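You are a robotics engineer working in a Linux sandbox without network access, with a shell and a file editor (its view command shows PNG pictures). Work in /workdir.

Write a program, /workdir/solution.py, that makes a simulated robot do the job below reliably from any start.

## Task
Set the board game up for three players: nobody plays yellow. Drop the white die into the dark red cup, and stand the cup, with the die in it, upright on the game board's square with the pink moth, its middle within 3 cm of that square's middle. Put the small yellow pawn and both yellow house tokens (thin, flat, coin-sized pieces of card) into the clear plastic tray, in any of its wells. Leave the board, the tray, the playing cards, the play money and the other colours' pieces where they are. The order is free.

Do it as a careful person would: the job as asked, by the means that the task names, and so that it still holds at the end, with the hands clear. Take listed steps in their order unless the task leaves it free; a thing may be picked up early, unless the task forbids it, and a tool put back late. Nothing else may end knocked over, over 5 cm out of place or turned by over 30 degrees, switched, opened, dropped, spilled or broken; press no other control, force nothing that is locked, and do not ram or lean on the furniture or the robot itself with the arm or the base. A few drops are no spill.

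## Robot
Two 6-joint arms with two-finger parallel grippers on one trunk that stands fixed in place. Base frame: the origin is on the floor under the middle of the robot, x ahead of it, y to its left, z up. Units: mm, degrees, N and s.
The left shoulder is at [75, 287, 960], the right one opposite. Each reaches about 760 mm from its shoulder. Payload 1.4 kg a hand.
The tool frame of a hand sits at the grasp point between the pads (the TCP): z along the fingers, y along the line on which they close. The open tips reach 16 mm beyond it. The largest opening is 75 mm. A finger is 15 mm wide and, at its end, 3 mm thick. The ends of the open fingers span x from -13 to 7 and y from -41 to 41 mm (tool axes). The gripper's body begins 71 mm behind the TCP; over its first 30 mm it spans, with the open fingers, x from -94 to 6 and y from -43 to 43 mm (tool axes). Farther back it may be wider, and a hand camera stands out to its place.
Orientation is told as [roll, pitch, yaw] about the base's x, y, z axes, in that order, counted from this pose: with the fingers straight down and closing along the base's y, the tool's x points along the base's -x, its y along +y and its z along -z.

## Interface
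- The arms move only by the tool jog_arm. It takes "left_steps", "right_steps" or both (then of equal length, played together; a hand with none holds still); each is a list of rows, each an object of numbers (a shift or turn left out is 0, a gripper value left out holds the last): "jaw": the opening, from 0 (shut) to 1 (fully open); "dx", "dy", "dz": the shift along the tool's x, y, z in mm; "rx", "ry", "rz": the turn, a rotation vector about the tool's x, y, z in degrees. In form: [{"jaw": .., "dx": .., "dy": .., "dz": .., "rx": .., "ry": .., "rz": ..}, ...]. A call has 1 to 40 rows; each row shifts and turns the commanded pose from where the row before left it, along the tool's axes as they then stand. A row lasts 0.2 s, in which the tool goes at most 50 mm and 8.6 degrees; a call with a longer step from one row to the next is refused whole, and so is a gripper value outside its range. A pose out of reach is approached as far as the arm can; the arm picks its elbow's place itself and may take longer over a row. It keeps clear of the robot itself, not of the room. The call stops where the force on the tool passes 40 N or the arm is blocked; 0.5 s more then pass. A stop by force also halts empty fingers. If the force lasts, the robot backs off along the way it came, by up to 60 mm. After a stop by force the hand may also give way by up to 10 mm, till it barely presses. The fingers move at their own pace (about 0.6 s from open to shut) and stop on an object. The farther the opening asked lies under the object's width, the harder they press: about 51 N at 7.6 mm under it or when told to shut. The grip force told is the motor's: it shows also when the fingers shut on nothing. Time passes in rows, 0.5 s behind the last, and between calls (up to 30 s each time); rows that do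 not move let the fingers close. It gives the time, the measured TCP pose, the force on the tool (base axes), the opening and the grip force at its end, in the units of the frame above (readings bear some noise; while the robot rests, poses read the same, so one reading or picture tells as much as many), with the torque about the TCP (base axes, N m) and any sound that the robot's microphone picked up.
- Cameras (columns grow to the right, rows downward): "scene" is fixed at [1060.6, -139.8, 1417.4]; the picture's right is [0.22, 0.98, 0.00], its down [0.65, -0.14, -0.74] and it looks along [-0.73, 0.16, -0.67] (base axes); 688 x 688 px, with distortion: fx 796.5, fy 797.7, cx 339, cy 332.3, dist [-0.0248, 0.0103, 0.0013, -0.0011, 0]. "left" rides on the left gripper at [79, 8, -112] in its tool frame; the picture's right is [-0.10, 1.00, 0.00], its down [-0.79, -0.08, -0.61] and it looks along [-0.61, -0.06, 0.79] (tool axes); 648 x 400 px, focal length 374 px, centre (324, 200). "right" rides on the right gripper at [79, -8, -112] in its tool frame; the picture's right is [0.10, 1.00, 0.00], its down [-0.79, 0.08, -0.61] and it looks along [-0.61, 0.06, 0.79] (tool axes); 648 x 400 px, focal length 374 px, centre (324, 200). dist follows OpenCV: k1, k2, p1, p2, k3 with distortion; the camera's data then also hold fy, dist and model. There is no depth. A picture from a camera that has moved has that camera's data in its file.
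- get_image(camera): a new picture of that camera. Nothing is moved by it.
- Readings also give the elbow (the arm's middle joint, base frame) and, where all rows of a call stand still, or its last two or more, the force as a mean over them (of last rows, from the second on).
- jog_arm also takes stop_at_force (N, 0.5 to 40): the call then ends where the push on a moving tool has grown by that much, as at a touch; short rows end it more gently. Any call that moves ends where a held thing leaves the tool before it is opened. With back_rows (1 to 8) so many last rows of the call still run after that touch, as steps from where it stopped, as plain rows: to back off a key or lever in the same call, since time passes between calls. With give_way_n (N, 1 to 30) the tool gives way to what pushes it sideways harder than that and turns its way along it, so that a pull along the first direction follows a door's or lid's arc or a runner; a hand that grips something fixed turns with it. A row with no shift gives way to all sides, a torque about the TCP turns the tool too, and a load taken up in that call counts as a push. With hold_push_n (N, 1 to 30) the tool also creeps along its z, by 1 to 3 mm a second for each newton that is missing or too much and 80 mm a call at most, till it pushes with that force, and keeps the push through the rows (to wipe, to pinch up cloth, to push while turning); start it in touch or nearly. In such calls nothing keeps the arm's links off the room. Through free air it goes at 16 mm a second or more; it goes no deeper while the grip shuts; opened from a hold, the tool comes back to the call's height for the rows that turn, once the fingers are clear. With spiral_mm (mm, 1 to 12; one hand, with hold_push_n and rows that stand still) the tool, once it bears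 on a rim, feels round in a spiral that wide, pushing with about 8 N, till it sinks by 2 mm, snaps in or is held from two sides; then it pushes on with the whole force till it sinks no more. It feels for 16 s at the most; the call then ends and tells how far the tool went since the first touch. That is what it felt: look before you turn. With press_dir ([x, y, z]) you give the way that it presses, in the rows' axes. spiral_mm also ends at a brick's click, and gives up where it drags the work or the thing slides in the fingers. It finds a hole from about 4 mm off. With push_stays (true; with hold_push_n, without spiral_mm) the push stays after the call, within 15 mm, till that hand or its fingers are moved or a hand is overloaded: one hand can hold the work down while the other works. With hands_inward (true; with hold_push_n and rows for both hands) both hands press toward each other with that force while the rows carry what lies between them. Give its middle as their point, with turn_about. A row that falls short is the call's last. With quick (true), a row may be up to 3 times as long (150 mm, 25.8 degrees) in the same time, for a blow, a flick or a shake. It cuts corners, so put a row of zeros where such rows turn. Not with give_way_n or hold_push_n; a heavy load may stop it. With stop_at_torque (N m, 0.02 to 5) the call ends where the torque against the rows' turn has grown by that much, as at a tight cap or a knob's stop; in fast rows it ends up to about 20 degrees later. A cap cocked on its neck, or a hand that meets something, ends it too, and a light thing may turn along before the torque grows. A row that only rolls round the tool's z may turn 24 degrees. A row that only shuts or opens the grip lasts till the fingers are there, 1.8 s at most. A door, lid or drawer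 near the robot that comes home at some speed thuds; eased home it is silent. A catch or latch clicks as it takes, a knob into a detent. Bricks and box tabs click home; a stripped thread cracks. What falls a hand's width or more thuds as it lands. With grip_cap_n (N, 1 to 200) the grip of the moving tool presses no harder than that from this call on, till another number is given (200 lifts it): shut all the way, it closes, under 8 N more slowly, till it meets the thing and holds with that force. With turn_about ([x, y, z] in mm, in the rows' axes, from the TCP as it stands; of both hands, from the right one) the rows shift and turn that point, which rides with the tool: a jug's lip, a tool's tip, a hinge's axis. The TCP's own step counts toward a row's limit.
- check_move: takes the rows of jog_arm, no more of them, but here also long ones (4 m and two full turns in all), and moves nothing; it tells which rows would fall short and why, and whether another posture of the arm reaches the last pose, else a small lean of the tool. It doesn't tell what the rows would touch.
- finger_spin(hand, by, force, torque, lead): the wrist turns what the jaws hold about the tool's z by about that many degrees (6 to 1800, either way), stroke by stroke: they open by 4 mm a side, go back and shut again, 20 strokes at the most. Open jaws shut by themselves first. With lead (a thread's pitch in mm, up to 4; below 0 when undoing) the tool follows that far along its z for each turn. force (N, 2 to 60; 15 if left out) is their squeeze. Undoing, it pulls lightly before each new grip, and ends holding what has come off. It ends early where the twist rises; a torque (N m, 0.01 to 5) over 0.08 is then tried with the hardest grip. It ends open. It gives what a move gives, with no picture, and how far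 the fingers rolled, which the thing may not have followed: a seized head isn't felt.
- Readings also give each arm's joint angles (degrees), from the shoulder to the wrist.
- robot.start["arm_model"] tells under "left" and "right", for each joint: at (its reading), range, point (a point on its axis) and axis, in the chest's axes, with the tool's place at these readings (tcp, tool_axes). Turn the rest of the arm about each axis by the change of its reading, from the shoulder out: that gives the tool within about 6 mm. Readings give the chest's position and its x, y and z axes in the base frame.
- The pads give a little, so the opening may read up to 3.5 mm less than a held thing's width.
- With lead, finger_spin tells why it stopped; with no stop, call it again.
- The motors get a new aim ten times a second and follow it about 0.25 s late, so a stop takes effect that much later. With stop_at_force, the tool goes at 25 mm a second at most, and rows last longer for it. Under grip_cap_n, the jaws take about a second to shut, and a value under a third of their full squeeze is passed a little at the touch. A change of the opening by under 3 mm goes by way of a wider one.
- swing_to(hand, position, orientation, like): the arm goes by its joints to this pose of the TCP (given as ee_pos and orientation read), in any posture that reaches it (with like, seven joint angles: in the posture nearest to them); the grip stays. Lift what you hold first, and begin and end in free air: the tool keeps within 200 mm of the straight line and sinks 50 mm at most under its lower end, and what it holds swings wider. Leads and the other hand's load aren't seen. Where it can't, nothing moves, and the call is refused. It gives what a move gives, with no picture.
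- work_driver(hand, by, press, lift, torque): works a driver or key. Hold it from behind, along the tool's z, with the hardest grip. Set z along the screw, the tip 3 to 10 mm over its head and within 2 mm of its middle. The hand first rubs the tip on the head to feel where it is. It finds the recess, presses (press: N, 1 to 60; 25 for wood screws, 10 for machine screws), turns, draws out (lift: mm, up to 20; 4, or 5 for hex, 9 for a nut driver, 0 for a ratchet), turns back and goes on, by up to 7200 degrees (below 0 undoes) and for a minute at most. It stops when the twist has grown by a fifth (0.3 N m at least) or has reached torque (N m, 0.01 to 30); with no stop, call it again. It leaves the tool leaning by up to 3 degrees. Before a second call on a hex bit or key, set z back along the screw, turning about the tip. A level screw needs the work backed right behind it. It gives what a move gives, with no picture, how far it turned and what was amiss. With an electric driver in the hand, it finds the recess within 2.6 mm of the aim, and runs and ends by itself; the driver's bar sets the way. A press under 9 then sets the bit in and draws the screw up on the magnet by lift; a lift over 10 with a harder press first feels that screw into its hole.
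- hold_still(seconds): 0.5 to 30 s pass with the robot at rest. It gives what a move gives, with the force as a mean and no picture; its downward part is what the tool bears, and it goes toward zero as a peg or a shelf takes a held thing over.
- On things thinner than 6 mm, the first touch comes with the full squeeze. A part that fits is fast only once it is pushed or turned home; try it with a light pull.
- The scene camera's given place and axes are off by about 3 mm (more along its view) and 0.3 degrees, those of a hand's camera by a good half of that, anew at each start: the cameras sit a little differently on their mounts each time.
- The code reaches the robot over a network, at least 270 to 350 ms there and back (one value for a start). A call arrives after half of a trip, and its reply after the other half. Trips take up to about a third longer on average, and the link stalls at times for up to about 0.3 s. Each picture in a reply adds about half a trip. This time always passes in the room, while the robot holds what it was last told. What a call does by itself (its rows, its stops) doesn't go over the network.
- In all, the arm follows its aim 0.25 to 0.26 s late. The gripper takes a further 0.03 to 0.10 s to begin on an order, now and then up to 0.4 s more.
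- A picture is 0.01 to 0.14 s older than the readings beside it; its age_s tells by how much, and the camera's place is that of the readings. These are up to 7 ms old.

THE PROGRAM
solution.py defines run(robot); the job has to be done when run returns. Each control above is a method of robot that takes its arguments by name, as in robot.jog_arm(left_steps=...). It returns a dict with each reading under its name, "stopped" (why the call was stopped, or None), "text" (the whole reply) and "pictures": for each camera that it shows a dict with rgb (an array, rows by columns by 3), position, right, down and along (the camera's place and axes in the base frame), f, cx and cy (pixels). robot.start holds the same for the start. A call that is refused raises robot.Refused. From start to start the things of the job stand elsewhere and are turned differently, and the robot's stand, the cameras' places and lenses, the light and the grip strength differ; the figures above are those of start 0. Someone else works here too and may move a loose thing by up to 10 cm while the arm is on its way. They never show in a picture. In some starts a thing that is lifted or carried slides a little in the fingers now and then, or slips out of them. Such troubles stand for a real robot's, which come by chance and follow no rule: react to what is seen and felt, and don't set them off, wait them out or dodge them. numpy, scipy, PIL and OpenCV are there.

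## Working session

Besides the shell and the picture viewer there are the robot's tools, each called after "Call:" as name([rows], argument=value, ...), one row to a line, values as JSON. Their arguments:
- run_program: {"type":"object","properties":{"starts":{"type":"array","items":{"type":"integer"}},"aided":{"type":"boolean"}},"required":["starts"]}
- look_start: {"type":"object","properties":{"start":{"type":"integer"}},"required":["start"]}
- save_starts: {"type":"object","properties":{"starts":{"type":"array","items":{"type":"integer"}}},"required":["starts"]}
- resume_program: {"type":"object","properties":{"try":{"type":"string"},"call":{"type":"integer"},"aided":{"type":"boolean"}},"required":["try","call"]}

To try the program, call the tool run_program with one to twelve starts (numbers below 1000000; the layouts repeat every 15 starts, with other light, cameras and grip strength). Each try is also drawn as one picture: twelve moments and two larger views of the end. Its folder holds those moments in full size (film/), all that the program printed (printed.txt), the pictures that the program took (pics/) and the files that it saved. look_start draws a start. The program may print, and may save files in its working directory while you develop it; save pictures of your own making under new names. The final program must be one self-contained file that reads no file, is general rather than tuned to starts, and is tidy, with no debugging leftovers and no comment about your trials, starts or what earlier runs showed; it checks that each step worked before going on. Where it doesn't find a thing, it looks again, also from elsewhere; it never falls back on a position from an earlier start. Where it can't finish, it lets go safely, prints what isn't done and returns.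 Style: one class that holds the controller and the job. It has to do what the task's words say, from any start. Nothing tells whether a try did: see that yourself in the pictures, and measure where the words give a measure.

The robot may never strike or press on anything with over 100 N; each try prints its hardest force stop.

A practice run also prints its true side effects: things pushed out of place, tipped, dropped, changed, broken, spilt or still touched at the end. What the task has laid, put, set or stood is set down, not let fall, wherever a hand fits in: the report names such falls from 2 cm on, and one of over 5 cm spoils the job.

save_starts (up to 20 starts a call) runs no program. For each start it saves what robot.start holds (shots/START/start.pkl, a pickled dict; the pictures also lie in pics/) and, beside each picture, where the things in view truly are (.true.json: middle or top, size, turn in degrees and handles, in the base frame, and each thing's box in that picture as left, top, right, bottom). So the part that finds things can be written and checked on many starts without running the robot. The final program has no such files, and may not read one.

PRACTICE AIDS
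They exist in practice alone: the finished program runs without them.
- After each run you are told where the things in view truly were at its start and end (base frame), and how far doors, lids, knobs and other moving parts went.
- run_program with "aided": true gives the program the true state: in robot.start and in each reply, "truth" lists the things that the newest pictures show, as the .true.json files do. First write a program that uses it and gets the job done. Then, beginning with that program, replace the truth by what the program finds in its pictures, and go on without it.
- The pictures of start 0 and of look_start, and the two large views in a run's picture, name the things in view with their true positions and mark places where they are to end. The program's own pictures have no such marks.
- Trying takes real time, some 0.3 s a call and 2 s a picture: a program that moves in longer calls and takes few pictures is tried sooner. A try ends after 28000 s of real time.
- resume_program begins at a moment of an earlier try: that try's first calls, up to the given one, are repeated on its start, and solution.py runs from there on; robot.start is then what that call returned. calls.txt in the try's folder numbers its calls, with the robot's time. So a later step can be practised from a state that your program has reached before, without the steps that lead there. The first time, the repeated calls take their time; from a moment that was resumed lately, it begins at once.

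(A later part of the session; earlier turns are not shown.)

```bash
cd /workdir && cat src/30_kinds.py
```

```text
# ---------------------------------------------------------------- the kinds of things

def kind_of_thing(find, sure, seen_at, noise, half, radius, top):
    """A kind's finder, the score that an unexpected find needs, the height at which it is seen,
    how well it is located from half a metre away, and its room: a rounded box up to its top."""
    return SimpleNamespace(find=find, sure=sure, seen_at=seen_at, noise=noise, half=half, radius=radius, top=top)


def grip_of_thing(opening, force, widths, over, holds, pitch=0, pitch_cost=0.6):
    """The opening to come down with, the squeeze, the openings that mean that it is held, the
    height at which the tips clear it, the ways to hold it (the hand's turn against the thing,
    the point along the thing's x, a cost), the best pitch and the cost of each degree off it."""
    return SimpleNamespace(opening=opening, force=force, widths=widths, over=over, holds=holds,
                           pitch=pitch, pitch_cost=pitch_cost)


UPENDED = "upended token"
KINDS = {
    "cup": kind_of_thing(find_cups, 0.6, CUP_HEIGHT / 2, 3.5, (0, 0), CUP_RIM_RADIUS, CUP_HEIGHT),
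    "moth": kind_of_thing(find_moths, 0.35, 1.0, 3.0, (0, 0), 20.0, -np.inf),
    "tray": kind_of_thing(find_trays, 0.55, TRAY_HEIGHT, 3.0, TRAY_HALF, 0.0, TRAY_HEIGHT),
    "token": kind_of_thing(find_tokens, 0.42, 1.0, 0.8, (0, 0), TOKEN_RADIUS, 1.0),
    "pawn": kind_of_thing(find_pawns, 0.7, PAWN_AXIS_HEIGHT, 1.5, (8, 0), 6.5, 13.0),
    "die": kind_of_thing(find_dice, 0.78, DIE_SIDE, 1.2, (5, 5), 2.0, DIE_SIDE),
    UPENDED: kind_of_thing(find_upended_tokens, 0.0, TOKEN_RADIUS, 4.0, (0, 0), TOKEN_RADIUS, 2 * TOKEN_RADIUS),
}
LARGE_KINDS = ("cup", "moth", "tray")
FOR_THE_TRAY = {"token": 2, "pawn": 1}
BORDER_NOISE = {"stripe": 0.7, "edge": 1.2}

ALL_ROUND = [(angle, 0, 0) for angle in range(0, 360, 15)]
GRIPS = {
    # Best closed along the table's edge, so that a token that slips is not pushed off it.
    "token": grip_of_thing(38, 20, (16, 23), 13, [(angle, 0, 8 * heading(angle)[1] ** 2) for angle, _, _ in ALL_ROUND],
                           pitch_cost=2),
    UPENDED: grip_of_thing(46, 10, (16, 23), 26, ALL_ROUND),
    # End to end, or across the rim of its foot: squeezed on its cone, the pawn shoots out.
    "pawn": grip_of_thing(42, 10, (8, 29), 17, [(90, 0, 0), (270, 0, 0), (0, -11, 6), (180, -11, 6)]),
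    "die": grip_of_thing(34, 15, (8, 20), 17, ALL_ROUND[::6], pitch=-8),
    "cup": grip_of_thing(FULL_OPENING, 20, (50, 67), 36, ALL_ROUND, pitch=-18),
}
SEATING_DEPTH = 20.0                    # commanded under the table to press with about 12 N
SEATING_TORQUE = 0.13                   # N m; more than this, and only one fingertip bears
HELD_RIM = (-9.0, 0.0, -14.0)           # the middle of the held cup's rim in tool axes
```

```bash
cd /workdir && sed -n 1,330p src/40_ctrl.py
```

```text
class BoardGameSetter:
    """The controller and the job.

    The hands and the scene camera truly lie somewhat off their readings.  One Kalman
    filter holds these errors together with the places of the things and of the table's
    borders; every picture updates it, and all poses are planned as true poses.
    """

    def __init__(self, robot):
        self.robot = robot
        self.reading = robot.start
        self.command = {hand: self.read_pose(hand) for hand in HANDS}
        self.state, self.covariance = np.zeros(0), np.zeros((0, 0))
        self.error_slots = {"scene": self.add_unknowns([0.3] * 3 + [3.5] * 3)}
        for hand in HANDS:
            self.error_slots[hand] = self.add_unknowns(
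                [1.4] * 6 + [0.6] * 3 + [3, 3, 2] + [1.5] * 6 + HAND_PLAY)
        self.borders = {kind: self.add_unknowns([500, 0.2]) for kind in BORDER_NOISE}
        self.things = []
        self.mirages = []           # what only the scene camera saw and a close look did not
        self.board = None           # the board's print as the scene camera last saw it with the moth
        self.looks = 0
        self.busy = None            # the hand that is out of its parking place
        self.load = None
        self.die_in_cup = False

    # ------------------------------------------------------------ estimation

    def add_unknowns(self, spreads, values=0.0):
        slots = np.arange(len(spreads)) + len(self.state)
        self.state = np.pad(self.state, (0, len(spreads)))
        self.covariance = np.pad(self.covariance, (0, len(spreads)))
        self.state[slots] = values
        self.covariance[slots, slots] = np.square(spreads)
        return slots

    def surprise(self, rows, miss, noise):
        """How many standard deviations a measurement lies off its prediction."""
        spread = rows @ self.covariance @ rows.T + noise ** 2 * np.eye(len(miss))
        return np.sqrt(miss @ np.linalg.solve(spread, miss))

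    def absorb(self, rows, miss, noise):
        spread = rows @ self.covariance @ rows.T + noise ** 2 * np.eye(len(miss))
        gain = self.covariance @ rows.T @ np.linalg.inv(spread)
        self.state = self.state + gain @ miss
        self.covariance = self.covariance - gain @ spread @ gain.T

    def read_pose(self, hand):
        return np.r_[self.reading[hand + "_ee_pos"], self.reading[hand + "_orientation"]].astype(float)

    def error_basis(self, camera):
        """Maps the filter's state to the present turn and shift error of a camera or hand."""
        basis = np.zeros((6, len(self.state)))
        if camera == "scene":
            basis[:, self.error_slots[camera]] = np.eye(6)
        else:
            x, y = (self.read_pose(camera)[:2] - [430, 0]) / 200
            axes = joint_axes(self.robot.start["arm_model"][camera], self.reading[camera + "_joint angles"])
            joints, shift = np.vstack([axes.T, np.zeros((3, 6))]), np.eye(6)[:, 3:]
            basis[:, self.error_slots[camera]] = np.hstack([joints, np.eye(6), x * shift, y * shift, np.eye(6)])
        return basis

    def error(self, camera):
        return self.error_basis(camera) @ self.state

    def true_pose(self, hand):
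        return disturbed(self.read_pose(hand), self.error(hand))

    def corrected(self, shot):
        return moved(shot.view, shot.pivot, self.error(shot.camera))

    def sighting(self, shot, ray, z):
        """Where a ray (camera axes) meets the plane z, and how that depends on the state."""
        view = self.corrected(shot)
        ray = view.axes @ ray
        point = view.place + ray * (z - view.place[2]) / ray[2]
        motion = np.hstack([np.radians(np.cross(np.eye(3), point - shot.pivot).T), np.eye(3)])
        onto_plane = np.column_stack([np.eye(2), -ray[:2] / ray[2]])
        return point[:2], onto_plane @ motion @ self.error_basis(shot.camera)

    # ------------------------------------------------------------ what lies where

    def add_thing(self, kind, xy):
        thing = SimpleNamespace(kind=kind, slots=self.add_unknowns([200, 200], xy), yaw=0.0,
                                score=0.0, seen_by=set(), last_look=0)
        self.things.append(thing)
        return thing

    def forget(self, thing):
        """Forgets a thing; a tray that has moved has taken its contents along."""
        self.things = [other for other in self.things if other is not thing and not (
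            other.kind in FOR_THE_TRAY and thing.kind == "tray" and self.inside(thing, self.place_of(other)))]

    def dismiss(self, thing):
        """Forgets a thing; if it is small and no hand has seen it, the scene camera is not believed again."""
        self.forget(thing)
        if thing.seen_by == {"scene"} and thing.kind not in LARGE_KINDS:
            self.mirages.append(thing)

    def unsettle(self, thing, spread):
        self.covariance[thing.slots, thing.slots] += spread ** 2

    def place_of(self, thing):
        return self.state[thing.slots]

    def border_x(self, kind, y):
        offset, slope = self.state[self.borders[kind]]
        return offset + slope * y

    def every(self, *kinds):
        return [thing for thing in self.things if thing.kind in kinds]

    def inside(self, tray, xy, margin=0):
        return (np.abs((xy - self.place_of(tray)) @ plane_turn(tray.yaw)) - margin < TRAY_HALF).all()

    def in_tray(self, xy, margin=0):
        return any(self.inside(tray, xy, margin) for tray in self.every("tray"))

    def is_stowed(self, thing):
        return thing.kind in FOR_THE_TRAY and self.in_tray(self.place_of(thing))

    def all_stowed(self, kind):
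        return sum(map(self.is_stowed, self.every(kind))) >= FOR_THE_TRAY.get(kind, np.inf)

    def loose(self, kind):
        """The known things of a kind, but for those that are already in the tray."""
        things = [thing for thing in self.every(kind) if not self.is_stowed(thing)]
        return things or (self.every(UPENDED) if kind == "token" else [])

    def known(self, kind, near=None):
        """The likeliest loose thing of a kind, or the one nearest to a place."""
        if not self.loose(kind):
            raise Setback(f"no {kind} is in sight")
        if near is None:
            return max(self.loose(kind), key=lambda thing: (len(thing.seen_by), thing.score))
        return min(self.loose(kind), key=lambda thing: distance(self.place_of(thing), near))

    def clearance(self, points, ignore=None):
        """The least gap between a set of points (or each of many sets) and the known things."""
        least = np.full(points.shape[:-2], np.inf)
        for thing in self.things:
            if thing is ignore:
                continue
            kind = KINDS[thing.kind]
            local = (points[..., :2] - self.place_of(thing)) @ plane_turn(thing.yaw)
            gap = np.linalg.norm(np.maximum(np.abs(local) - kind.half, 0), axis=-1) - kind.radius
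            for middle, half in WELLS if thing.kind == "tray" else []:
                gap = np.maximum(gap, (half - np.abs(local - middle)).min(-1))
            least = np.minimum(least, np.maximum(gap, points[..., 2] - TABLE_Z - kind.top).min(-1))
        return least

    # ------------------------------------------------------------ looking

    def shoot(self, camera):
        view = make_view(self.robot.get_image(camera=camera)["pictures"][camera])
        self.looks += 1
        if camera == "scene":
            return SimpleNamespace(camera=camera, view=view, pivot=view.place)
        pose = self.read_pose(camera)
        for solid in hand_solids(self.opening(camera)):
            hide(view, in_base(pose, solid))
        play = self.error_slots[camera][-6:]
        self.state[play] = 0
        self.covariance[play] = self.covariance[:, play] = 0
        self.covariance[play, play] = np.square(HAND_PLAY)
        return SimpleNamespace(camera=camera, view=view, pivot=pose[:3])

    def note_borders(self, shot):
        for kind, slots in self.borders.items():
            view = self.corrected(shot)
            points = find_border(view, kind)
            for ray in [] if points is None else (at_height(points, TABLE_Z) - view.place) @ view.axes:
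                (x, y), rows = self.sighting(shot, ray, TABLE_Z)
                rows = -rows[:1]
                rows[0, slots] = 1, y
                miss = np.array([x - self.border_x(kind, y)])
                if self.surprise(rows, miss, BORDER_NOISE[kind]) < 4:
                    self.absorb(rows, miss, BORDER_NOISE[kind])

    def plausible(self, camera, kind, xy):
        """Whether a find lies on the table and is neither a known mirage nor something else."""
        others = [mirage for mirage in self.mirages if camera == "scene" and mirage.kind == kind]
        if kind == UPENDED:
            others += self.every(*FOR_THE_TRAY)
            if self.in_tray(xy, 10):
                return False
        return xy[0] > self.border_x("edge", xy[1]) - 10 and all(
            distance(self.place_of(other), xy) > (25 if kind == UPENDED else 12) for other in others)

    def finds(self, shot, kind, area):
        view = self.corrected(shot)
        found = KINDS[kind].find(view, area)
        if kind == "moth" and shot.camera == "scene":
            if found:
                self.board = board_marks(view, found[0].xy)
            elif self.board:
                found = follow_moth(view, self.board)
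        return view, [find for find in found if self.plausible(shot.camera, kind, find.xy)]

    def note_things(self, shot, kind, area):
        """Enters what a picture shows of one kind of thing, and forgets what is gone."""
        view, finds = self.finds(shot, kind, area)
        seen, unseen = [], self.every(kind)
        for thing in unseen:
            self.unsettle(thing, 0.3)
        for found in finds:
            z = TABLE_Z + KINDS[kind].seen_at
            ray = (at_height(found.xy, z) - view.place) @ view.axes
            z += TRAY_FLOOR * (kind in FOR_THE_TRAY and self.in_tray(found.xy))
            noise = KINDS[kind].noise * np.clip(np.linalg.norm(ray) / 500, 0.5, 1.2)

            def compare(known):
                xy, rows = self.sighting(shot, ray, z)
                rows = -rows
                rows[[0, 1], known.slots] = 1
                return rows, xy - self.place_of(known), noise

            thing = min(unseen, key=lambda known: self.surprise(*compare(known)), default=None)
            if thing is None or self.surprise(*compare(thing)) > 3.5:
                if found.score < KINDS[kind].sure:
                    continue
                thing = self.add_thing(kind, found.xy)
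            seen.append(thing)
            unseen = [other for other in unseen if other is not thing]
            self.absorb(*compare(thing))
            if shot.camera != "scene" or thing.seen_by <= {"scene"} or kind == "tray":
                thing.yaw, thing.score = found.yaw, found.score
            thing.seen_by.add(shot.camera)
            thing.last_look = self.looks
        for thing in unseen:
            if any(kind in LARGE_KINDS or distance(self.place_of(other), self.place_of(thing)) < 14 for other in seen):
                self.forget(thing)
            elif self.should_show(shot, thing):
                (self.forget if shot.camera == "scene" else self.dismiss)(thing)

    def should_show(self, shot, thing):
        """Whether a picture would show a thing to be picked if that were still in its place."""
        if thing.kind not in GRIPS or self.is_stowed(thing):
            return False
        xy, kind = self.place_of(thing), KINDS[thing.kind]
        if shot.camera == "scene":
            fair = not self.busy and "scene" in thing.seen_by
        else:
            fair = not self.load and distance(xy, shot.pivot) < (50 if thing.kind == "cup" else 90)
        patch = top_view(self.corrected(shot), around(xy, max(kind.radius, 16)), TABLE_Z + kind.top, 2.0)
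        return fair and patch.seen.all()

    def look(self, camera, kinds=None):
        """Takes a picture and enters what it shows; the hands leave the tray to the scene camera."""
        shot = self.shoot(camera)
        self.note_borders(shot)
        shot.view.stripe_x = self.border_x("stripe", 0)
        area = WORK_AREA if camera == "scene" else around(shot.pivot, 220)
        for kind in kinds or [kind for kind in KINDS if camera == "scene" or kind != "tray"]:
            self.note_things(shot, kind, area)
            for thing in self.every(kind):
                if kind == "cup":
                    hide(self.corrected(shot), cup_outline(self.place_of(thing)))
                elif kind == "moth" and camera == "scene":
                    hide(self.corrected(shot), at_height(self.place_of(thing) + BOARD_CORNERS, TABLE_Z))

    def search(self, kind):
        """Unless a thing of a kind is known, the hands look for it along the table."""
        for x, pitch in ((0, 0), (70, -18)):
            for y in (10, 190, -170, 370, -330, 500):
                if self.loose(kind) or self.all_stowed(kind):
                    return
                hand = "left" if y > 0 else "right"
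                self.travel(hand, np.array([self.border_x("edge", y) + x, y, SEARCH_Z, 0, pitch, 0]), FULL_OPENING)
                self.look(hand, ["tray"] if kind == "tray" else None)

    # ------------------------------------------------------------ moving

    def opening(self, hand):
        return self.reading[hand + "_width"]

    def jog(self, hand, commands, opening=None, stride=30.0, rest=1, **options):
        """Takes the commanded pose through some poses, in straight lines."""
        path = [self.command[hand]]
        for pose in commands:
            change = pose - path[-1]
            count = max(np.linalg.norm(change[:3]) / stride, np.abs(change[3:]).sum() / 7, 1)
            path += list(np.linspace(path[-1], pose, int(np.ceil(count)) + 1)[1:])
        path += [path[-1]] * rest
        rows = []
        for start, end in zip(path, path[1:]):
            back = tool_axes(start).T
            twist = Rotation.from_matrix(back @ tool_axes(end)).as_rotvec(degrees=True)
            step = np.r_[back @ (end - start)[:3], twist]
            rows.append(dict(zip(("dx", "dy", "dz", "rx", "ry", "rz"), step.tolist())))
        if opening is not None:
            rows[0]["jaw"] = float(np.clip(opening / FULL_OPENING, 0, 1))
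        for first in range(0, len(rows), 40):
            self.reading = self.robot.jog_arm(**{hand + "_steps": rows[first:first + 40]}, **options)
            trouble = self.reading["stopped"] or next((key for key in self.reading if "out of reach" in key), None)
            if trouble:
                self.command[hand] = self.read_pose(hand)
                raise Setback(f"a move ended early: {trouble}")
        self.command[hand] = path[-1]

    def go(self, hand, *poses, **options):
        """A free move through true poses; it ends some millimetres off."""
        self.jog(hand, [disturbed(pose, -self.error(hand)) for pose in poses], **options)

    def steer(self, hand, pose, stride):
        """A short move to a true pose that also makes up for the arm's present lag."""
        self.jog(hand, [self.command[hand] + pose - self.true_pose(hand)], stride=stride)

    def grip(self, hand, opening, **options):
        self.jog(hand, [self.command[hand]], opening, rest=5, **options)

    def rise(self, hand, z):
        pose = self.true_pose(hand)
        if pose[2] < z - SAG:
            self.go(hand, at_least(pose, z + SAG), stride=15, rest=0)

    def travel(self, hand, pose, opening=None):
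        """Takes a hand to a pose by a way above all things, the other hand being parked."""
        if self.busy != hand:
            self.withdraw()
        self.busy = hand
        self.rise(hand, TRAVEL_Z)
        self.go(hand, at_least(pose, TRAVEL_Z), opening=opening, rest=int(pose[2] >= TRAVEL_Z))
        if pose[2] < TRAVEL_Z:
            self.go(hand, pose, stride=15)

    def lag(self, hand):
        """How far a hand stands above its command; the soft arm presses with a third of a N per mm."""
```

```bash
cd /workdir && sed -n 330,660p src/40_ctrl.py
```

```text
        """How far a hand stands above its command; the soft arm presses with a third of a N per mm."""
        return self.read_pose(hand)[2] - self.command[hand][2]

    def lower(self, hand, pose, over):
        """The last stretch down, slowly; tells whether the hand got there."""
        self.steer(hand, raised(pose, over), stride=6)
        for _ in range(4):
            self.steer(hand, pose, stride=5)
            if self.true_pose(hand)[2] < pose[2] + 3 or self.lag(hand) > 14:
                break
        return self.true_pose(hand)[2] < pose[2] + 7

    def touch_down(self, hand):
        """Sinks in small steps until the hand no longer follows."""
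        for _ in range(5):
            height = self.read_pose(hand)[2]
            self.jog(hand, [raised(self.command[hand], -5)], stride=5)
            if height - self.read_pose(hand)[2] < 2.2 and self.lag(hand) > 10:
                return

    def seat_tips(self, hand):
        """Presses a hand on the table and rolls it until both fingertips bear."""
        lag = self.lag(hand)
        self.jog(hand, [pressing(hand, raised(self.command[hand], lag), lag + SEATING_DEPTH)], stride=8)
        first_side = None
        for _ in range(4):
            torque = tool_axes(self.read_pose(hand))[:, 0] @ self.reading[hand + "_wrist_torque"]
            if abs(torque) < SEATING_TORQUE:
                return
            first_side = first_side or np.sign(torque)
            past_level = np.sign(torque) != first_side
            roll = -np.sign(torque) * (0.5 if past_level else 1.0)
            self.jog(hand, [self.command[hand] + [0, 0, 0, roll, 0, 0]], rest=2)
            if past_level:
                return

    def park(self, hand):
        pose = PARK[hand]
        self.reading = self.robot.swing_to(hand=hand, position=pose[:3].tolist(), orientation=pose[3:].tolist())
        self.command[hand] = pose

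    def withdraw(self):
        """Takes the busy hand up and back to its parking place."""
        if self.busy:
            with suppress(Setback):
                self.rise(self.busy, TRAVEL_Z)
                self.jog(self.busy, [PARK[self.busy]], stride=45, rest=0)
            self.park(self.busy)
            self.busy = None

    # ------------------------------------------------------------ planning

    def ranked(self, hands, poses, costs, opening, ignore=None):
        """Yields hand and pose for the poses that are in reach and clear of things, the best first."""
        poses, costs = np.array(poses), np.array(costs, float)
        options = []
        for hand in hands:
            effort = strain(hand, poses)
            reached = np.flatnonzero(effort < 1)
            if not len(reached):
                continue
            gap = self.clearance(in_base(poses[reached], hand_points(opening)), ignore)
            cost = costs[reached] + 2 * np.maximum(12 - gap, 0) + 80 * np.maximum(effort[reached] - 0.88, 0) \
                + 0.04 * np.abs(poses[reached, 5] - self.command[hand][5]) + 4 * (hand != self.busy)
            options += [(cost[i], hand, poses[reached[i]]) for i in np.flatnonzero(gap > 1)]
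        for _, hand, pose in sorted(options, key=lambda option: option[0]):
            yield hand, pose

    def best(self, *choices):
        for option in self.ranked(*choices):
            return option
        raise Setback("no clear pose is in reach")

    def plan_grasp(self, thing, plan_release):
        """The best grasp from which the same hand can go on to let the thing go."""
        grip = GRIPS[thing.kind]
        poses, costs = [], []
        for angle, along, cost in grip.holds:
            xy, yaw = self.place_of(thing) + along * heading(thing.yaw), wrapped(thing.yaw + angle)
            for pitch in (0, -6, -12, -18, -24, -32):
                if thing.kind == "cup":
                    pose = pose_with(HELD_RIM, at_height(xy, TABLE_Z + CUP_HEIGHT), (0, pitch, yaw))
                else:
                    aim = (min(-pitch / 5, 4.5), 0, TIP) if thing.kind == "token" else (-1, 0, TIP - 5)
                    pose = touching_pose(aim, xy, (0, pitch, yaw))
                tips = in_base(pose, [(0, side * grip.opening / 2, TIP) for side in (-1, 1)])
                overhang = max(self.border_x("edge", xy[1]) + 8 - tips[:, 0].min(), 0)
                poses.append(pose)
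                costs.append(cost + grip.pitch_cost * abs(pitch - grip.pitch) + overhang * (3 if thing.kind == "token" else 0.3))
        dead_ends = set()
        for hand, pose in self.ranked(HANDS, poses, costs, grip.opening, thing):
            if (hand, pose[4]) not in dead_ends:
                with suppress(Setback):
                    plan_release(hand, pose)
                    return hand, pose
                dead_ends.add((hand, pose[4]))
        self.dismiss(thing)
        raise Setback(f"no hand can take the {thing.kind} to its place")

    def plan_in_cup(self, hand, _grasp):
        """The fingers' wedge stands upright in the cup's mouth."""
        mouth = at_height(self.place_of(self.known("cup")), TABLE_Z + CUP_HEIGHT)
        leans = [(0, pitch, yaw) for pitch in (-18, -24, -30) for yaw in range(-120, 121, 15)]
        poses = [pose_with((-8, 0, -6), mouth, lean) for lean in leans]
        return self.best([hand], poses, [-lean[1] for lean in leans], DIE_SIDE, self.known("cup"))[1]

    def plan_on_moth(self, hand, grasp):
        """The cup keeps the pitch that it was taken with, and so stays upright."""
        foot = at_height(self.place_of(self.known("moth")), TABLE_Z + 1)
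        cup_foot = HELD_RIM + tool_axes(grasp).T @ (0, 0, -CUP_HEIGHT)
        poses = [pose_with(cup_foot, foot, (0, grasp[4], yaw)) for yaw in range(-120, 121, 15)]
        cup = next(iter(self.every("cup")), None)
        return self.best([hand], poses, np.zeros(len(poses)), FULL_OPENING, cup)[1]

    def plan_in_tray(self, hand, _grasp):
        """A free spot on a well's floor, rather over the grey table, where yellow things show."""
        tray = self.known("tray")
        spots = np.array([np.add(middle, (x, y)) for middle, half in WELLS
                          for x in np.arange(20 - half[0], half[0] - 19, 10.5)
                          for y in np.arange(20 - half[1], half[1] - 19, 12.5)])
        spots = self.place_of(tray) + spots @ plane_turn(tray.yaw).T
        room = self.clearance(at_height(spots, TABLE_Z)[:, None])
        on_stripe = spots[:, 0] > self.border_x("stripe", spots[:, 1]) - 20
        spot_costs = 1.5 * np.maximum(30 - room, 0) + 15 * on_stripe
        poses, costs = [], []
        for pitch in (0, -10, -20, -30):
            for yaw in range(-90, 91, 30):
                on_floor = raised(touching_pose((0, 0, TIP), (0, 0), (0, pitch, yaw)), TRAY_FLOOR + 2)
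                poses += list(on_floor + np.pad(spots, ((0, 0), (0, 4))))
                costs += list(spot_costs - 0.3 * pitch)
        return self.best([hand], poses, costs, 30)[1]

    # ------------------------------------------------------------ picking and placing

    def close_in(self, thing, plan_release):
        """Brings a hand to just above a thing, looking again at each stage of the way."""
        for _ in range(4):
            hand, pose = self.plan_grasp(thing, plan_release)
            for close in (False, True):
                grip = GRIPS[thing.kind]
                self.travel(hand, raised(pose, grip.over + 16) if close else lookout(pose), grip.opening)
                self.look(hand)
                thing, aimed = self.known(thing.kind, self.place_of(thing)), pose
                new_hand, pose = self.plan_grasp(thing, plan_release)
                if new_hand != hand or thing.last_look != self.looks or distance(pose, aimed) > 40:
                    break
            else:
                if distance(pose, aimed) < 12 and np.abs(pose - aimed)[3:].max() < 16:
                    return hand, pose, thing
        raise Setback(f"the {thing.kind} does not show from close by")

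    def holding(self):
        least, most = GRIPS[self.load.kind].widths
        return least < self.opening(self.load.hand) < most

    def pick(self, kind, plan_release):
        hand, pose, thing = self.close_in(self.known(kind), plan_release)
        grip = GRIPS[thing.kind]
        self.unsettle(thing, 10)
        if not self.lower(hand, pose, grip.over):
            raise Setback(f"the fingers did not get down beside the {kind}")
        if kind != "cup":
            self.touch_down(hand)
        self.load = SimpleNamespace(kind=kind, hand=hand, grasp=pose, taken_at=self.true_pose(hand))
        self.forget(thing)
        if thing.kind == "token":
            self.seat_tips(hand)
        self.grip(hand, 0, grip_cap_n=grip.force)
        self.go(hand, self.load.taken_at, raised(self.load.taken_at, 15 + SAG), stride=8)
        self.check_load()

    def carry(self, pose, least_lift):
        """Takes the load to above a pose, as low as the things on the way allow."""
        hand, start = self.load.hand, self.true_pose(self.load.hand)
        points = hand_points(self.opening(hand) + 10)
        if self.load.kind == "cup":
            grasp = self.load.grasp
            outline = cup_outline(in_base(grasp, HELD_RIM)[0, :2])
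            points = np.vstack([points, (outline - grasp[:3]) @ tool_axes(grasp)])
        for z in np.arange(pose[2] + least_lift, TRAVEL_Z + 40, 3):
            way = at_least(np.linspace(start, pose, 20), z)
            if self.clearance(in_base(way, points)).min() > 12:
                break
        self.rise(hand, z)
        self.go(hand, way[-1], stride=20)

    def check_load(self):
        if not self.holding():
            raise Setback(f"the {self.load.kind} is not in the fingers")

    def release(self):
        """Opens just enough to let go, and draws the fingers straight up."""
        load, self.load = self.load, None
        self.grip(load.hand, FULL_OPENING if load.kind == "cup" else self.opening(load.hand) + 10)
        self.go(load.hand, raised(self.true_pose(load.hand), GRIPS[load.kind].over + 30), stride=8)

    def let_go_safely(self):
        """Puts what a hand may still hold back where it was taken.

        A token that has tipped up between the fingers does not show in their opening.  It is
        let go at a lean, so that it does not stay on its edge.
        """
        if not self.load:
            return
        hand, pose = self.load.hand, raised(self.load.taken_at, 2)
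        with suppress(Setback, self.robot.Refused):
            if self.holding() or self.load.kind == "token":
                self.carry(pose, 15)
                self.lower(hand, pose, 10)
                if not self.holding():
                    leans = [pose + [0, 0, 2, roll, 0, 0] for roll in (-20, 20)]
                    self.steer(hand, min(leans, key=partial(strain, hand)), stride=10)
        with suppress(Setback, self.robot.Refused):
            self.release()

    def bring(self, plan_release, kind, least_lift, cameras):
        """Carries the load over its target, and on if that turns out to have moved."""
        for _ in range(4):
            aimed = plan_release(self.load.hand, self.load.grasp)
            place = self.place_of(self.known(kind))
            self.carry(aimed, least_lift)
            self.check_load()
            for camera in cameras:
                self.look(camera, [kind])
                if self.known(kind).last_look == self.looks:
                    break
            shift = self.place_of(self.known(kind)) - place
            if np.linalg.norm(shift) < 8:
                return aimed + np.r_[shift, 0, 0, 0, 0]
        raise Setback(f"the {kind} does not stay in one place")

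    # ------------------------------------------------------------ the job

    def drop_die(self):
        self.search("cup")
        self.search("die")
        if self.loose("die"):
            self.pick("die", self.plan_in_cup)
            hand = self.load.hand
            pose = self.bring(self.plan_in_cup, "cup", 42, [hand, "scene"])
            if self.known("cup").last_look != self.looks or not self.lower(hand, pose, 30):
                raise Setback("the fingers did not find the cup's mouth")
            self.check_load()
            self.release()
            self.unsettle(self.known("cup"), 5)
        self.die_in_cup = self.peek_into_cup()
        if not self.die_in_cup:
            raise Setback("the die does not show in the cup")

    def peek_into_cup(self):
        """Looks down into the cup, from a second side too if the die does not show."""
        xy = self.place_of(self.known("cup"))
        sight = np.add(CAMERA, 250 * turn([0, -18, 0])[:, 2])
        leans = [(0, pitch, yaw) for pitch in (8, 4, 0) for yaw in range(-120, 121, 15)]
        poses = [pose_with(sight, at_height(xy, TABLE_Z), lean) for lean in leans]
        yaws = []
        for hand, pose in self.ranked(HANDS, poses, [-lean[1] for lean in leans], FULL_OPENING):
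            if len(yaws) < 2 and all(abs(pose[5] - yaw) >= 60 for yaw in yaws):
                yaws.append(pose[5])
                self.travel(hand, pose, FULL_OPENING)
                if shows_die_in_cup(self.corrected(self.shoot(hand)), xy):
                    return True
        return False

    def stand_cup(self):
        self.search("moth")
        self.search("cup")
        self.pick("cup", self.plan_on_moth)
        pose = self.bring(self.plan_on_moth, "moth", 18, ["scene"])
        self.lower(self.load.hand, raised(pose, self.load.taken_at[2] - self.load.grasp[2]), 8)
        self.touch_down(self.load.hand)
        self.check_load()
        self.release()

    def stow(self, kind):
        self.search("tray")
        self.search(kind)
        if self.all_stowed(kind):
            return
        self.pick(kind, self.plan_in_tray)
        hand = self.load.hand
        pose = self.bring(self.plan_in_tray, "tray", 24, ["scene"])
        if not self.lower(hand, pose, 14):
            raise Setback("the fingers did not get down to the tray's floor")
        self.check_load()
        self.release()
        self.look(hand)

    def cup_is_on_moth(self):
        return any(distance(self.place_of(cup), self.place_of(moth)) < 18
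                   for cup in self.every("cup") for moth in self.every("moth"))

    def open_steps(self):
        """What is not yet done, and the step that does it."""
        steps = [("the die is not in the cup", self.die_in_cup, self.drop_die),
                 ("the cup is not on the moth square", self.cup_is_on_moth(), self.stand_cup),
                 ("a yellow token is not in the tray", self.all_stowed("token"), partial(self.stow, "token")),
                 ("the yellow pawn is not in the tray", self.all_stowed("pawn"), partial(self.stow, "pawn"))]
        return {lack: step for lack, done, step in steps if not done}

    def set_up(self):
        """Works through the open steps; one that fails three times makes way for the others."""
        for hand in HANDS:
            self.park(hand)
        tries = Counter()
        while True:
            self.withdraw()
            self.look("scene")
            steps = self.open_steps()
            lack = min(steps, key=lambda lack: tries[lack] // 3, default=None)
            if lack is None or tries[lack] >= 9:
                break
            tries[lack] += 1
            try:
                steps[lack]()
            except (Setback, self.robot.Refused) as trouble:
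                print(f"Setback: {trouble}.")
                self.let_go_safely()
        print("Not done: " + "; ".join(steps) + "." if steps else "The game is set up for three players.")


def run(robot):
    BoardGameSetter(robot).set_up()
```

```bash
cd /workdir && cat src_dev.py data.py t1.py t7.py t8.py sm.py vw.py lg.py
```

```text
# ======== dev hooks
import pickle, time
np.set_printoptions(precision=1,suppress=True,linewidth=220)
_NAMES=dict(token='yellow house token',pawn='yellow pawn',die='die',cup='dice cup',moth='pink moth square',tray='clear game tray')
class Dbg(BoardGameSetter):
    n=0; log=[]; truth={}
    def shoot(s,camera):
        g=s.robot.get_image(camera=camera); s.n+=1
        s.tr=g.get('truth')
        class R:
            def get_image(_,camera): return g
        real=s.robot; s.robot=R()
        try: shot=BoardGameSetter.shoot(s,camera)
        finally: s.robot=real
        v=s.corrected(shot)
        s.log.append(dict(cam=camera,pic=g['pictures'][camera],place=v.place,axes=v.axes,clear=v.clear.copy(),truth=s.tr,things=[(t.kind,s.place_of(t)) for t in s.things]))
        print(f'[{s.n} {camera} t={s.reading["clock"]}]', '' if camera=='scene' else s.true_pose(camera).round(0))
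        return shot
    def look(s,camera,kinds=None):
        t0=time.process_time(); BoardGameSetter.look(s,camera,kinds); out=[]
        for t in s.things:
            if t.last_look==s.looks:
                e=''
                T=[q for q in (s.tr['things'] if isinstance(s.tr,dict) else s.tr or []) if q['name']==_NAMES.get(t.kind,'yellow house token')]
                if T:
                    q=min(T,key=lambda q:distance(q.get('centre',q.get('top')),s.place_of(t))); e=f" e{s.place_of(t)-q.get('centre',q.get('top'))[:2]}"
                out.append(f"{t.kind}{s.place_of(t).round(0)}{'' if t.kind in('token','cup','moth') else round(t.yaw)} s{t.score:.2f}{e}")
        print('    ',' | '.join(out),'  unseen:',[t.kind for t in s.things if t.last_look!=s.looks],f'{time.process_time()-t0:.1f}s')
    def touch_down(s,hand):
        z=s.true_pose(hand); BoardGameSetter.touch_down(s,hand); print('  touch',(s.true_pose(hand)-z),'lag',round(s.lag(hand),1))
    def lower(s,hand,pose,over):
        r=BoardGameSetter.lower(s,hand,pose,over); print('  lower',hand,pose,'miss',s.true_pose(hand)-pose,'lag',s.read_pose(hand)-s.command[hand],r); return r
    def grip(s,hand,opening,**o):
        w=s.opening(hand); a=s.true_pose(hand); BoardGameSetter.grip(s,hand,opening,**o); print('  grip',hand,w,'->',s.opening(hand),'slide',(s.true_pose(hand)-a)[:2]@plane_turn(a[5]))
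    def carry(s,pose,lift):
        h=s.load.hand; w=s.opening(h); BoardGameSetter.carry(s,pose,lift); print('  carried',s.load.kind,s.true_pose(h),'w',w,s.opening(h))
    def seat_tips(s,h):
        a=s.true_pose(h); T=[]
        def jog(*A,**K):
            BoardGameSetter.jog(s,*A,**K); T.append(round(float(tool_axes(s.read_pose(h))[:,0]@s.reading[h+'_wrist_torque']),2))
        s.jog=jog
        try: BoardGameSetter.seat_tips(s,h)
        finally: del s.jog
        s.seated=s.true_pose(h); print('  seat',T,'roll',s.seated[3].round(1),'pitch',round(a[4]),'yaw',round(a[5]),'F',s.reading[h+'_wrist_force'])
    def pick(s,kind,plan):
        print('== pick',kind); return BoardGameSetter.pick(s,kind,plan)
    def peek_into_cup(s):
        r=BoardGameSetter.peek_into_cup(s); print('  peek',r); return r
def run(robot):
    import contextlib
    real=robot
    class Spy:
        def __getattr__(_,k): return getattr(real,k)
        def jog_arm(_,**k):
            r=real.jog_arm(**k)
            if r['stopped']: print('STOP',r['stopped'][:150])
            return r
    s=Dbg(Spy()); out=open('dev.txt','w')
    try:
        with contextlib.redirect_stdout(out): s.set_up()
    finally:
        out.close(); pickle.dump(s.log,open('log.pkl','wb'))
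        print(''.join(l for l in open('dev.txt') if l.startswith(('Setback','Not done','The game','STOP'))))
# all pictures with truth: (name, view, truth list, moth place, camera)
import glob,os,pickle,numpy as np
from lg import *
from tr import truth
NAMES=dict(token='yellow house token',pawn='yellow pawn',die='die',cup='dice cup',moth='pink moth square',tray='clear game tray')
def P(t): return np.array(t.get('centre',t.get('top')))
def tl(l): return l['truth']['things'] if isinstance(l['truth'],dict) else l['truth']
def items(src):
    if src.isdigit():
        s=pickle.load(open(f'shots/{src}/start.pkl','rb')); v=make_view(s['pictures']['scene']); T=truth(int(src))
        m=P([t for t in T if t['name']==NAMES['moth']][0]); v.stripe_x=m[0]+84.5
        yield f'{src}',v,T,m,'scene',WORK_AREA
    else:
        L=load(src); m=P([t for t in tl(L[0]) if t['name']==NAMES['moth']][0])
        for i,l in enumerate(L[:34]):
            v=view_of(l); v.stripe_x=m[0]+84.5
            yield f"{src.replace('_start','/')}#{i+1}{l['cam'][0]}",v,tl(l),m,l['cam'],WORK_AREA if l['cam']=='scene' else around(v.place+v.axes[:,2]*130,220)
RUNS=[os.path.basename(os.path.dirname(f)) for p in ('009','011','016') for f in sorted(glob.glob(f'runs/{p}*/log.pkl'))]
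SHOTS=sorted(os.listdir('shots'),key=int)
def pmap(f,srcs):
    from multiprocessing import Pool
    cv2.setNumThreads(1)
    return [x for r in Pool(2).map(f,srcs,1) for x in r]
import pickle,time,sys,glob,os,numpy as np
from lib import *
from tr import truth
from multiprocessing import Pool
cv2.setNumThreads(1)
np.set_printoptions(precision=0,suppress=True,linewidth=220)
F=dict(token=('yellow house token',1),pawn=('yellow pawn',360),die=('die',90),cup=('dice cup',1),moth=('pink moth square',1),tray=('clear game tray',360))
which=sys.argv[1].split(',')
def one(i):
    s=pickle.load(open(f'shots/{i}/start.pkl','rb')); v=make_view(s['pictures']['scene'])
    T=truth(i); m=np.array([t for t in T if t['name']==F['moth'][0]][0]['top']); v.stripe_x=m[0]+84.5; out={}
    for k in which:
        if k not in LARGE_KINDS:
            hide(v,at_height(m[:2]+BOARD_CORNERS,TABLE_Z)); hide(v,cup_outline(np.array([t for t in T if t['name']==F['cup'][0]][0]['centre'][:2])))
        n,per=F[k]; r=[f for f in KINDS[k].find(v,WORK_AREA) if f.xy[0]>m[0]-185]; o=[]
        for t in [t for t in T if t['name']==n]:
            c=np.array(t.get('centre',t.get('top'))); f=[f for f in r if distance(f.xy,c)<22]
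            o.append(('hit',i,f[0].score,distance(f[0].xy,c),wrapped(f[0].yaw-t['yaw'],per)) if f else ('miss',i)); r=[g for g in r if not f or g is not f[0]]
        out[k]=o+[('false',i,f.score,f.xy) for f in r]
    return out
if __name__=='__main__':
    S=list(map(int,sys.argv[2:])) or sorted(map(int,os.listdir('shots')))
    R=Pool(2).map(one,S)
    for k in which:
        A=[x for r in R for x in r[k]]; H=[x for x in A if x[0]=='hit']
        print(k,'hits',len(H),'lowest',[(x[1],round(float(x[2]),2)) for x in sorted(H,key=lambda x:x[2])[:8]],'median',np.median([x[2] for x in H]).round(2),'worst xy',max(x[3] for x in H).round(),'yaw',[(x[1],round(x[4])) for x in H if abs(x[4])>8])
        print('   miss',[x[1] for x in A if x[0]=='miss']); print('   false',[(x[1],round(float(x[2]),2),str(x[3])) for x in sorted((x for x in A if x[0]=='false'),key=lambda x:-x[2])[:10]])
from data import *
def one(src):
    out=[]
    for name,v,T,m,cam,area in items(src):
        cup=[P(t) for t in T if t['name']=='dice cup']
        if cup and cup[0][2]<782: hide(v,cup_outline(cup[0][:2]))
        top=top_view(v,area,TABLE_Z+1,1.0)
        pink=(top.green<-0.11)&(top.yellow<0.0)&(top.light>-1.7)&top.seen
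        red=(top.green<-0.42)&(top.yellow>0.1)&(top.yellow<-0.8*top.green)&(top.light-top.green/2>-0.6)&top.seen
        orange=(top.green<-0.25)&(top.yellow>-1.1*top.green)&top.seen
        R=ring_mean(top,red,26,48); O=ring_mean(top,orange,20,38); S=ring_mean(top,pink,0,20)
        ok=ndimage.minimum_filter(top.seen,41)
        d=distance(top.xy,m)
        sc=S*(R>0.06)*ok
        t=np.where(d<12,sc,0); i=np.unravel_index(t.argmax(),t.shape)
        f=np.where(d>30,sc,0); j=np.unravel_index(f.argmax(),f.shape)
        vis=ok[d<4].all() and (d<4).any()
        out.append((name,vis,t[i],R[i],O[i],f[j],R[j],O[j],top.xy[j]-m[:2]))
    return out
A=pmap(one,SHOTS+RUNS)
print('true lowest'); 
for a in sorted((a for a in A if a[1]),key=lambda a:a[2])[:8]: print(a[0],np.array(a[2:5]))
print('O lowest',sorted(round(float(a[4]),2) for a in A if a[1])[:8],sum(a[1] for a in A))
print('false highest')
for a in sorted(A,key=lambda a:-a[5])[:10]: print(a[0],np.array(a[5:8]),a[8])
from data import *
import lib
def one(src):
    out=[]
    for name,v,T,m,cam,area in items(src):
        cup=[P(t) for t in T if t['name']=='dice cup']
        F=find_cups(v,area)
        if cup and cup[0][2]<782:
            f=[f for f in F if distance(f.xy,cup[0])<25]
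            vis=sample(v,cup_outline(cup[0][:2])[None,:36])[1].mean()
            if f: out.append(('hit',name,f[0].score,f[0].xy-cup[0][:2])); F=[]
            elif vis>0.7: out.append(('miss',name,vis))
        out+=[('false',name,f.score,f.xy) for f in F]
    return out
A=pmap(one,SHOTS+RUNS); H=[a for a in A if a[0]=='hit']
print(len(H),'lowest',[(a[1],round(float(a[2]),2)) for a in sorted(H,key=lambda a:a[2])[:14]],np.median([a[2] for a in H]))
print('miss',[a[1] for a in A if a[0]=='miss']); print('false',[(a[1],round(float(a[2]),2),str(a[3].round())) for a in A if a[0]=='false'])
import sys,re,glob
for d in sys.argv[1:]:
  for f in sorted(glob.glob(f'runs/{d}*/dev.txt')):
    print('---',f.split('/')[1]); o=''
    for l in open(f):
        l=re.sub(r' +',' ',l.strip())
        if l.startswith('== pick'): o+='\n '+l[8:]
        elif l.startswith('['): o+=' '+l.split()[1][0].upper()
        elif l.startswith('grip'): o+=' g'+l.split('->')[1].replace(' slide ','').strip()
        elif l.startswith('seat'): o+=' '+l.split(' F ')[0]
        elif l.startswith('carried'): o+=' c'+str(round(float(l.split('[')[1].split()[2])))
        elif l.startswith('lower') and l.endswith('False'): o+=' LOWERFAIL'
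        elif l.startswith(('peek','Setb','STOP','Not')): o+=' <'+l[:90]+'>'
    print(o[1:])
import sys,pickle,cv2,numpy as np
from mont import mont
L=pickle.load(open(f'runs/{sys.argv[1]}/log.pkl','rb'))
ims=[]
for a in sys.argv[2:]:
    im=L[int(a)-1]['pic']['rgb'].copy()
    if im.shape[0]>400: im=im[250:650,20:668].copy()
    im=(255*(im/255.)**.75).astype(np.uint8)
    cv2.putText(im,a,(5,25),0,.8,(255,255,0),2); ims.append(im)
mont(ims,3 if len(ims)>4 else 2,'v/m.png',0.8 if len(ims)>4 else 1)
import pickle,numpy as np,cv2
from lib import *
from mont import mont
np.set_printoptions(precision=2,suppress=True,linewidth=220)
def load(run): return pickle.load(open(f'runs/{run}/log.pkl','rb'))
def view_of(l):
    v=make_view(l['pic']); v.place=l['place']; v.axes=l['axes']; v.clear=l['clear'].copy(); return v
def crop(l,p,r=30,f=5):
    u=project(view_of(l),p).astype(int); im=np.pad(l['pic']['rgb'],((r,r),(r,r),(0,0)))
    u=np.clip(u,0,np.array(l['pic']['rgb'].shape[1::-1])-1)
    return cv2.resize((255*(im[u[1]:u[1]+2*r,u[0]:u[0]+2*r]/255.)**.75).astype(np.uint8),None,fx=f,fy=f,interpolation=cv2.INTER_CUBIC)
```

```bash
cd /workdir && cut -c1-260 runs/016_start29/dev.txt | sed -n 20,100p; ls runs/016_start29 runs/016_start29/film; cat runs/016_start29/printed.txt
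```

```text
  grip left 12.5 -> 22.5 slide [0.7 0.1]
[7 right t=68.7] [ 402. -146.  867.    0.    7.  -15.]
  peek True
[8 scene t=72.4] 
     moth[ 494. -224.] s0.51 e[-1.3 -4.7] | tray[542.  79.]183 s0.79 e[-0.2 -5.2] | token[399. 238.] s0.63 e[-3.  -3.5] | token[400. 312.] s0.63 e[-3.5 -3. ] | pawn[373.  48.]89 s0.83 e[-2.5 -4.8] | cup[ 378. -133.] s0.84 e[-0.7 -8.2]   unseen: ['die'] 6.4s
== pick cup
[9 right t=81.9] [ 331. -134.  881.    0.  -18.    0.]
     pawn[373.  50.]89 s0.89 e[-2.2 -3.1] | cup[ 377. -127.] s0.74 e[-2.2 -2. ]   unseen: ['moth', 'tray', 'token', 'token', 'die'] 2.2s
[10 right t=87.1] [ 374. -126.  855.    0.  -19.    0.]
     cup[ 381. -126.] s0.71 e[ 1.6 -1.3]   unseen: ['moth', 'tray', 'token', 'token', 'pawn', 'die'] 1.5s
  lower right [ 376.3 -126.3  798.9    0.   -18.     0. ] miss [ 4.4  2.2  3.   0.4 -0.2 -0.5] lag [ 1.9  0.8  4.3  0.2 -0.4 -0.2] True
  grip right 75.0 -> 60.9 slide [ 0.1 -0.3]
  carried cup [ 489.8 -222.2  819.5   -0.1  -17.8   -0.2] w 60.9 60.9
[11 scene t=101.2] 
     moth[ 494. -221.] s1.00 e[-1.  -2.3]   unseen: ['tray', 'token', 'token', 'pawn', 'die'] 0.8s
  lower right [ 489.8 -221.3  802.9    0.   -18.     0. ] miss [ 1.6  0.2  0.7 -0.1 -0.4 -0. ] lag [ 1.7 -1.   5.1 -0.3 -0.3 -0.4] True
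  touch [ 6.6  0.4 -2.1  0.5 -1.6  0. ] lag 13.0
  grip right 60.8 -> 74.8 slide [-1.4 -0.1]
[12 scene t=117.9] 
     moth[ 494. -221.] s1.00 e[-1.  -2.3] | tray[543.  80.]183 s0.79 e[ 0.6 -3.6] | token[400. 240.] s0.63 e[-1.6 -1.7] | token[402. 314.] s0.63 e[-2.1 -1.4] | pawn[374.  50.]89 s0.89 e[-1.  -2.7] | cup[ 495. -221.] s0.92 e[ 0.2 -2.1] | die[564. 113.]95 s0.81 
== pick token
[13 left t=126.4] [386. 312. 886.  -1.  -0.   0.]
     token[401. 241.] s0.95 e[-0.9 -0.7] | token[403. 315.] s0.96 e[-0.8  0.1]   unseen: ['moth', 'tray', 'pawn', 'die', 'cup', 'die'] 2.2s
[14 left t=132.7] [406. 313. 789.  -0.  -1.   0.]
     token[401. 242.] s1.23 e[-0.9 -0.3] | token[403. 315.] s1.35 e[-0.8  0.5]   unseen: ['moth', 'tray', 'pawn', 'die', 'cup', 'die'] 2.3s
  lower left [403.2 315.5 756.    0.    0.    0. ] miss [-0.9  1.6  1.7  0.1  0.3  0.1] lag [ 2.6  0.7  6.8 -0.  -0.6  0.1] True
  touch [ 0.  -0.2 -0.3 -0.  -0.  -0. ] lag 11.5
  seat [0.19, -0.04] roll -0.4 pitch 0 yaw 0 F [-1.0, -1.3, 15.3]
  grip left 38.3 -> 19.5 slide [-7.4  0.5]
  carried token [501.8  60.6 796.8  -0.1 -28.8  -1.7] w 19.5 19.5
[15 scene t=156.1] 
     tray[543.  82.]183 s0.76 e[ 1.1 -1.7]   unseen: ['moth', 'token', 'pawn', 'die', 'cup', 'die'] 2.0s
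  lower left [503.9  55.6 762.4   0.  -30.    0. ] miss [ 4.2 -2.6  3.1 -0.6 -1.   0.3] lag [13.4 -7.2 16.3 -1.6 -3.2  1. ] True
  grip left 19.5 -> 29.5 slide [-1.  1.]
[16 left t=169.9] [503.  57. 798.   0. -30.  -0.]
     token[517.  62.] s0.89 e[ 5.5 -3. ]   unseen: ['moth', 'tray', 'token', 'pawn', 'die', 'cup', 'die'] 2.3s
[17 scene t=178.3] 
     moth[ 494. -222.] s1.00 e[-1.2 -2.9] | tray[542.  83.]181 s0.79 e[ 7.6 -8.1] | token[401. 241.] s1.23 e[-0.8 -0.6] | pawn[374.  51.]89 s0.89 e[-1.  -2.3] | cup[ 495. -222.] s0.92 e[ 0.1 -2.7] | token[511.  63.] s0.89 e[-0.1 -1.8]   unseen: ['die'] 8.0s
== pick token
[18 left t=189.5] [384. 246. 887.  -0.   0. -14.]
     token[402. 241.] s0.98 e[-0.3 -0.6] | pawn[374.  51.]90 s0.94 e[-0.8 -2.1]   unseen: ['moth', 'tray', 'die', 'cup', 'token'] 2.6s
[19 left t=196.2] [404. 240. 789.  -0.  -1. -15.]
     token[402. 241.] s1.33 e[-0.2 -0.8]   unseen: ['moth', 'tray', 'pawn', 'die', 'cup', 'token'] 1.9s
  lower left [401.8 241.2 756.    0.    0.  -15. ] miss [-1.6  0.6  0.2  0.1  0.5  0. ] lag [ 0.9 -0.2  5.2 -0.2 -0.4  0.6] True
  touch [-0.1  0.4 -0.7 -0.  -0.1  0. ] lag 14.5
  seat [0.13] roll -0.3 pitch 0 yaw -15 F [0.6, 0.1, 17.9]
  grip left 38.1 -> 18.6 slide [-0.1 -0.6]
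  carried token [502.   30.7 795.7  -0.6 -28.7 -31.1] w 18.5 18.5
[20 scene t=218.9] 
     tray[541.  84.]182 s0.75 e[ 6.6 -6.7]   unseen: ['moth', 'pawn', 'die', 'cup', 'token'] 1.8s
  lower left [502.3  25.2 762.4   0.  -30.  -30. ] miss [ 0.1 -1.4  1.2 -0.  -0.4 -0.1] lag [ 2.7 -1.7  8.  -0.1 -1.  -0.4] True
  grip left 18.5 -> 28.5 slide [0.2 0.1]
[21 left t=229.5] [500.  26. 798.  -0. -30. -30.]
     token[511.  63.] s1.06 e[ 1.5 -3.3] | token[507.  27.] s1.02 e[12.5 -8.6]   unseen: ['moth', 'tray', 'pawn', 'die', 'cup'] 2.3s
[22 scene t=238.0] 
     moth[ 494. -222.] s1.00 e[-1.1 -3.4] | tray[540.  85.]181 s0.79 e[ 5.8 -7.5] | pawn[374.  51.]90 s0.94 e[-0.9 -2.4] | cup[ 495. -222.] s0.92 e[ 0.1 -3.1] | token[511.  63.] s1.06 e[ 0.6 -2.8] | upended token[ 322. -341.]0 s1.00 e[-172.2 -377.5]   unseen: 
== pick pawn
[23 left t=248.4] [357.  55. 884.   1.   1.  -0.]
     pawn[375.  50.]90 s0.89 e[-0.4 -2.5] | token[510.  63.] s0.73 e[-0.1 -2.8] | token[503.  32.] s0.58 e[ 9.4 -4.2]   unseen: ['moth', 'tray', 'die', 'cup', 'upended token'] 1.6s
[24 left t=254.1] [375.  48. 794.  -0.  -0.   0.]
     pawn[374.  51.]91 s0.90 e[-0.7 -2.3] | token[504.  32.] s0.87 e[ 9.5 -3.8]   unseen: ['moth', 'tray', 'die', 'cup', 'token', 'upended token'] 1.7s
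  lower left [373.3  50.7 756.    0.    0.    1. ] miss [ 1.2  0.4  0.8 -0.  -0.  -0. ] lag [ 1.5 -1.9  5.8 -0.5 -0.7 -0.6] True
  touch [-0.6 -0.1 -3.1 -0.1  0.1  0. ] lag 12.7
  grip left 42.1 -> 25.8 slide [ 0.9 -1. ]
  carried pawn [483.4 155.4 797.2  -1.6 -10.6   0. ] w 25.8 25.8
[25 scene t=272.1] 
     tray[539.  85.]180 s0.70 e[ 5.3 -7. ]   unseen: ['moth', 'die', 'cup', 'token', 'upended token', 'token'] 1.9s
  lower left [484.2 158.1 762.3   0.  -10.    0. ] miss [ 0.7 -0.4  0.6 -0.2 -0.  -0.2] lag [-0.5 -0.7  3.6 -0.5 -0.1 -0.1] True
  grip left 25.8 -> 35.6 slide [0.1 0. ]
[26 left t=282.6] [482. 160. 801.   0.  -9.  -0.]
     token[510.  64.] s1.02 e[-0.1 -2.5] | token[501.  26.] s0.98 e[  6.9 -10.3] | pawn[492. 160.]95 s0.90 e[ 0.8 -1.3]   unseen: ['moth', 'tray', 'die', 'cup', 'upended token'] 2.7s
[27 scene t=290.9] 
     moth[ 494. -222.] s1.00 e[-1.  -3.3] | tray[539.  85.]181 s0.78 e[ 4.8 -6.6] | cup[ 495. -222.] s0.92 e[ 0.3 -3. ] | token[510.  64.] s1.02 e[-0.1 -2.4] | pawn[492. 160.]95 s0.90 e[ 0.6 -1. ]   unseen: ['die', 'token'] 7.2s
The game is set up for three players.
runs/016_start29:
calls.txt
dev.txt
film
film.png
log.pkl
pics
printed.txt
solution.py

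runs/016_start29/film:
00_0s.png
01_26s.png
02_45s.png
03_69s.png
04_94s.png
05_107s.png
06_138s.png
07_156s.png
08_190s.png
09_234s.png
10_266s.png
11_292s.png
The game is set up for three players.
```

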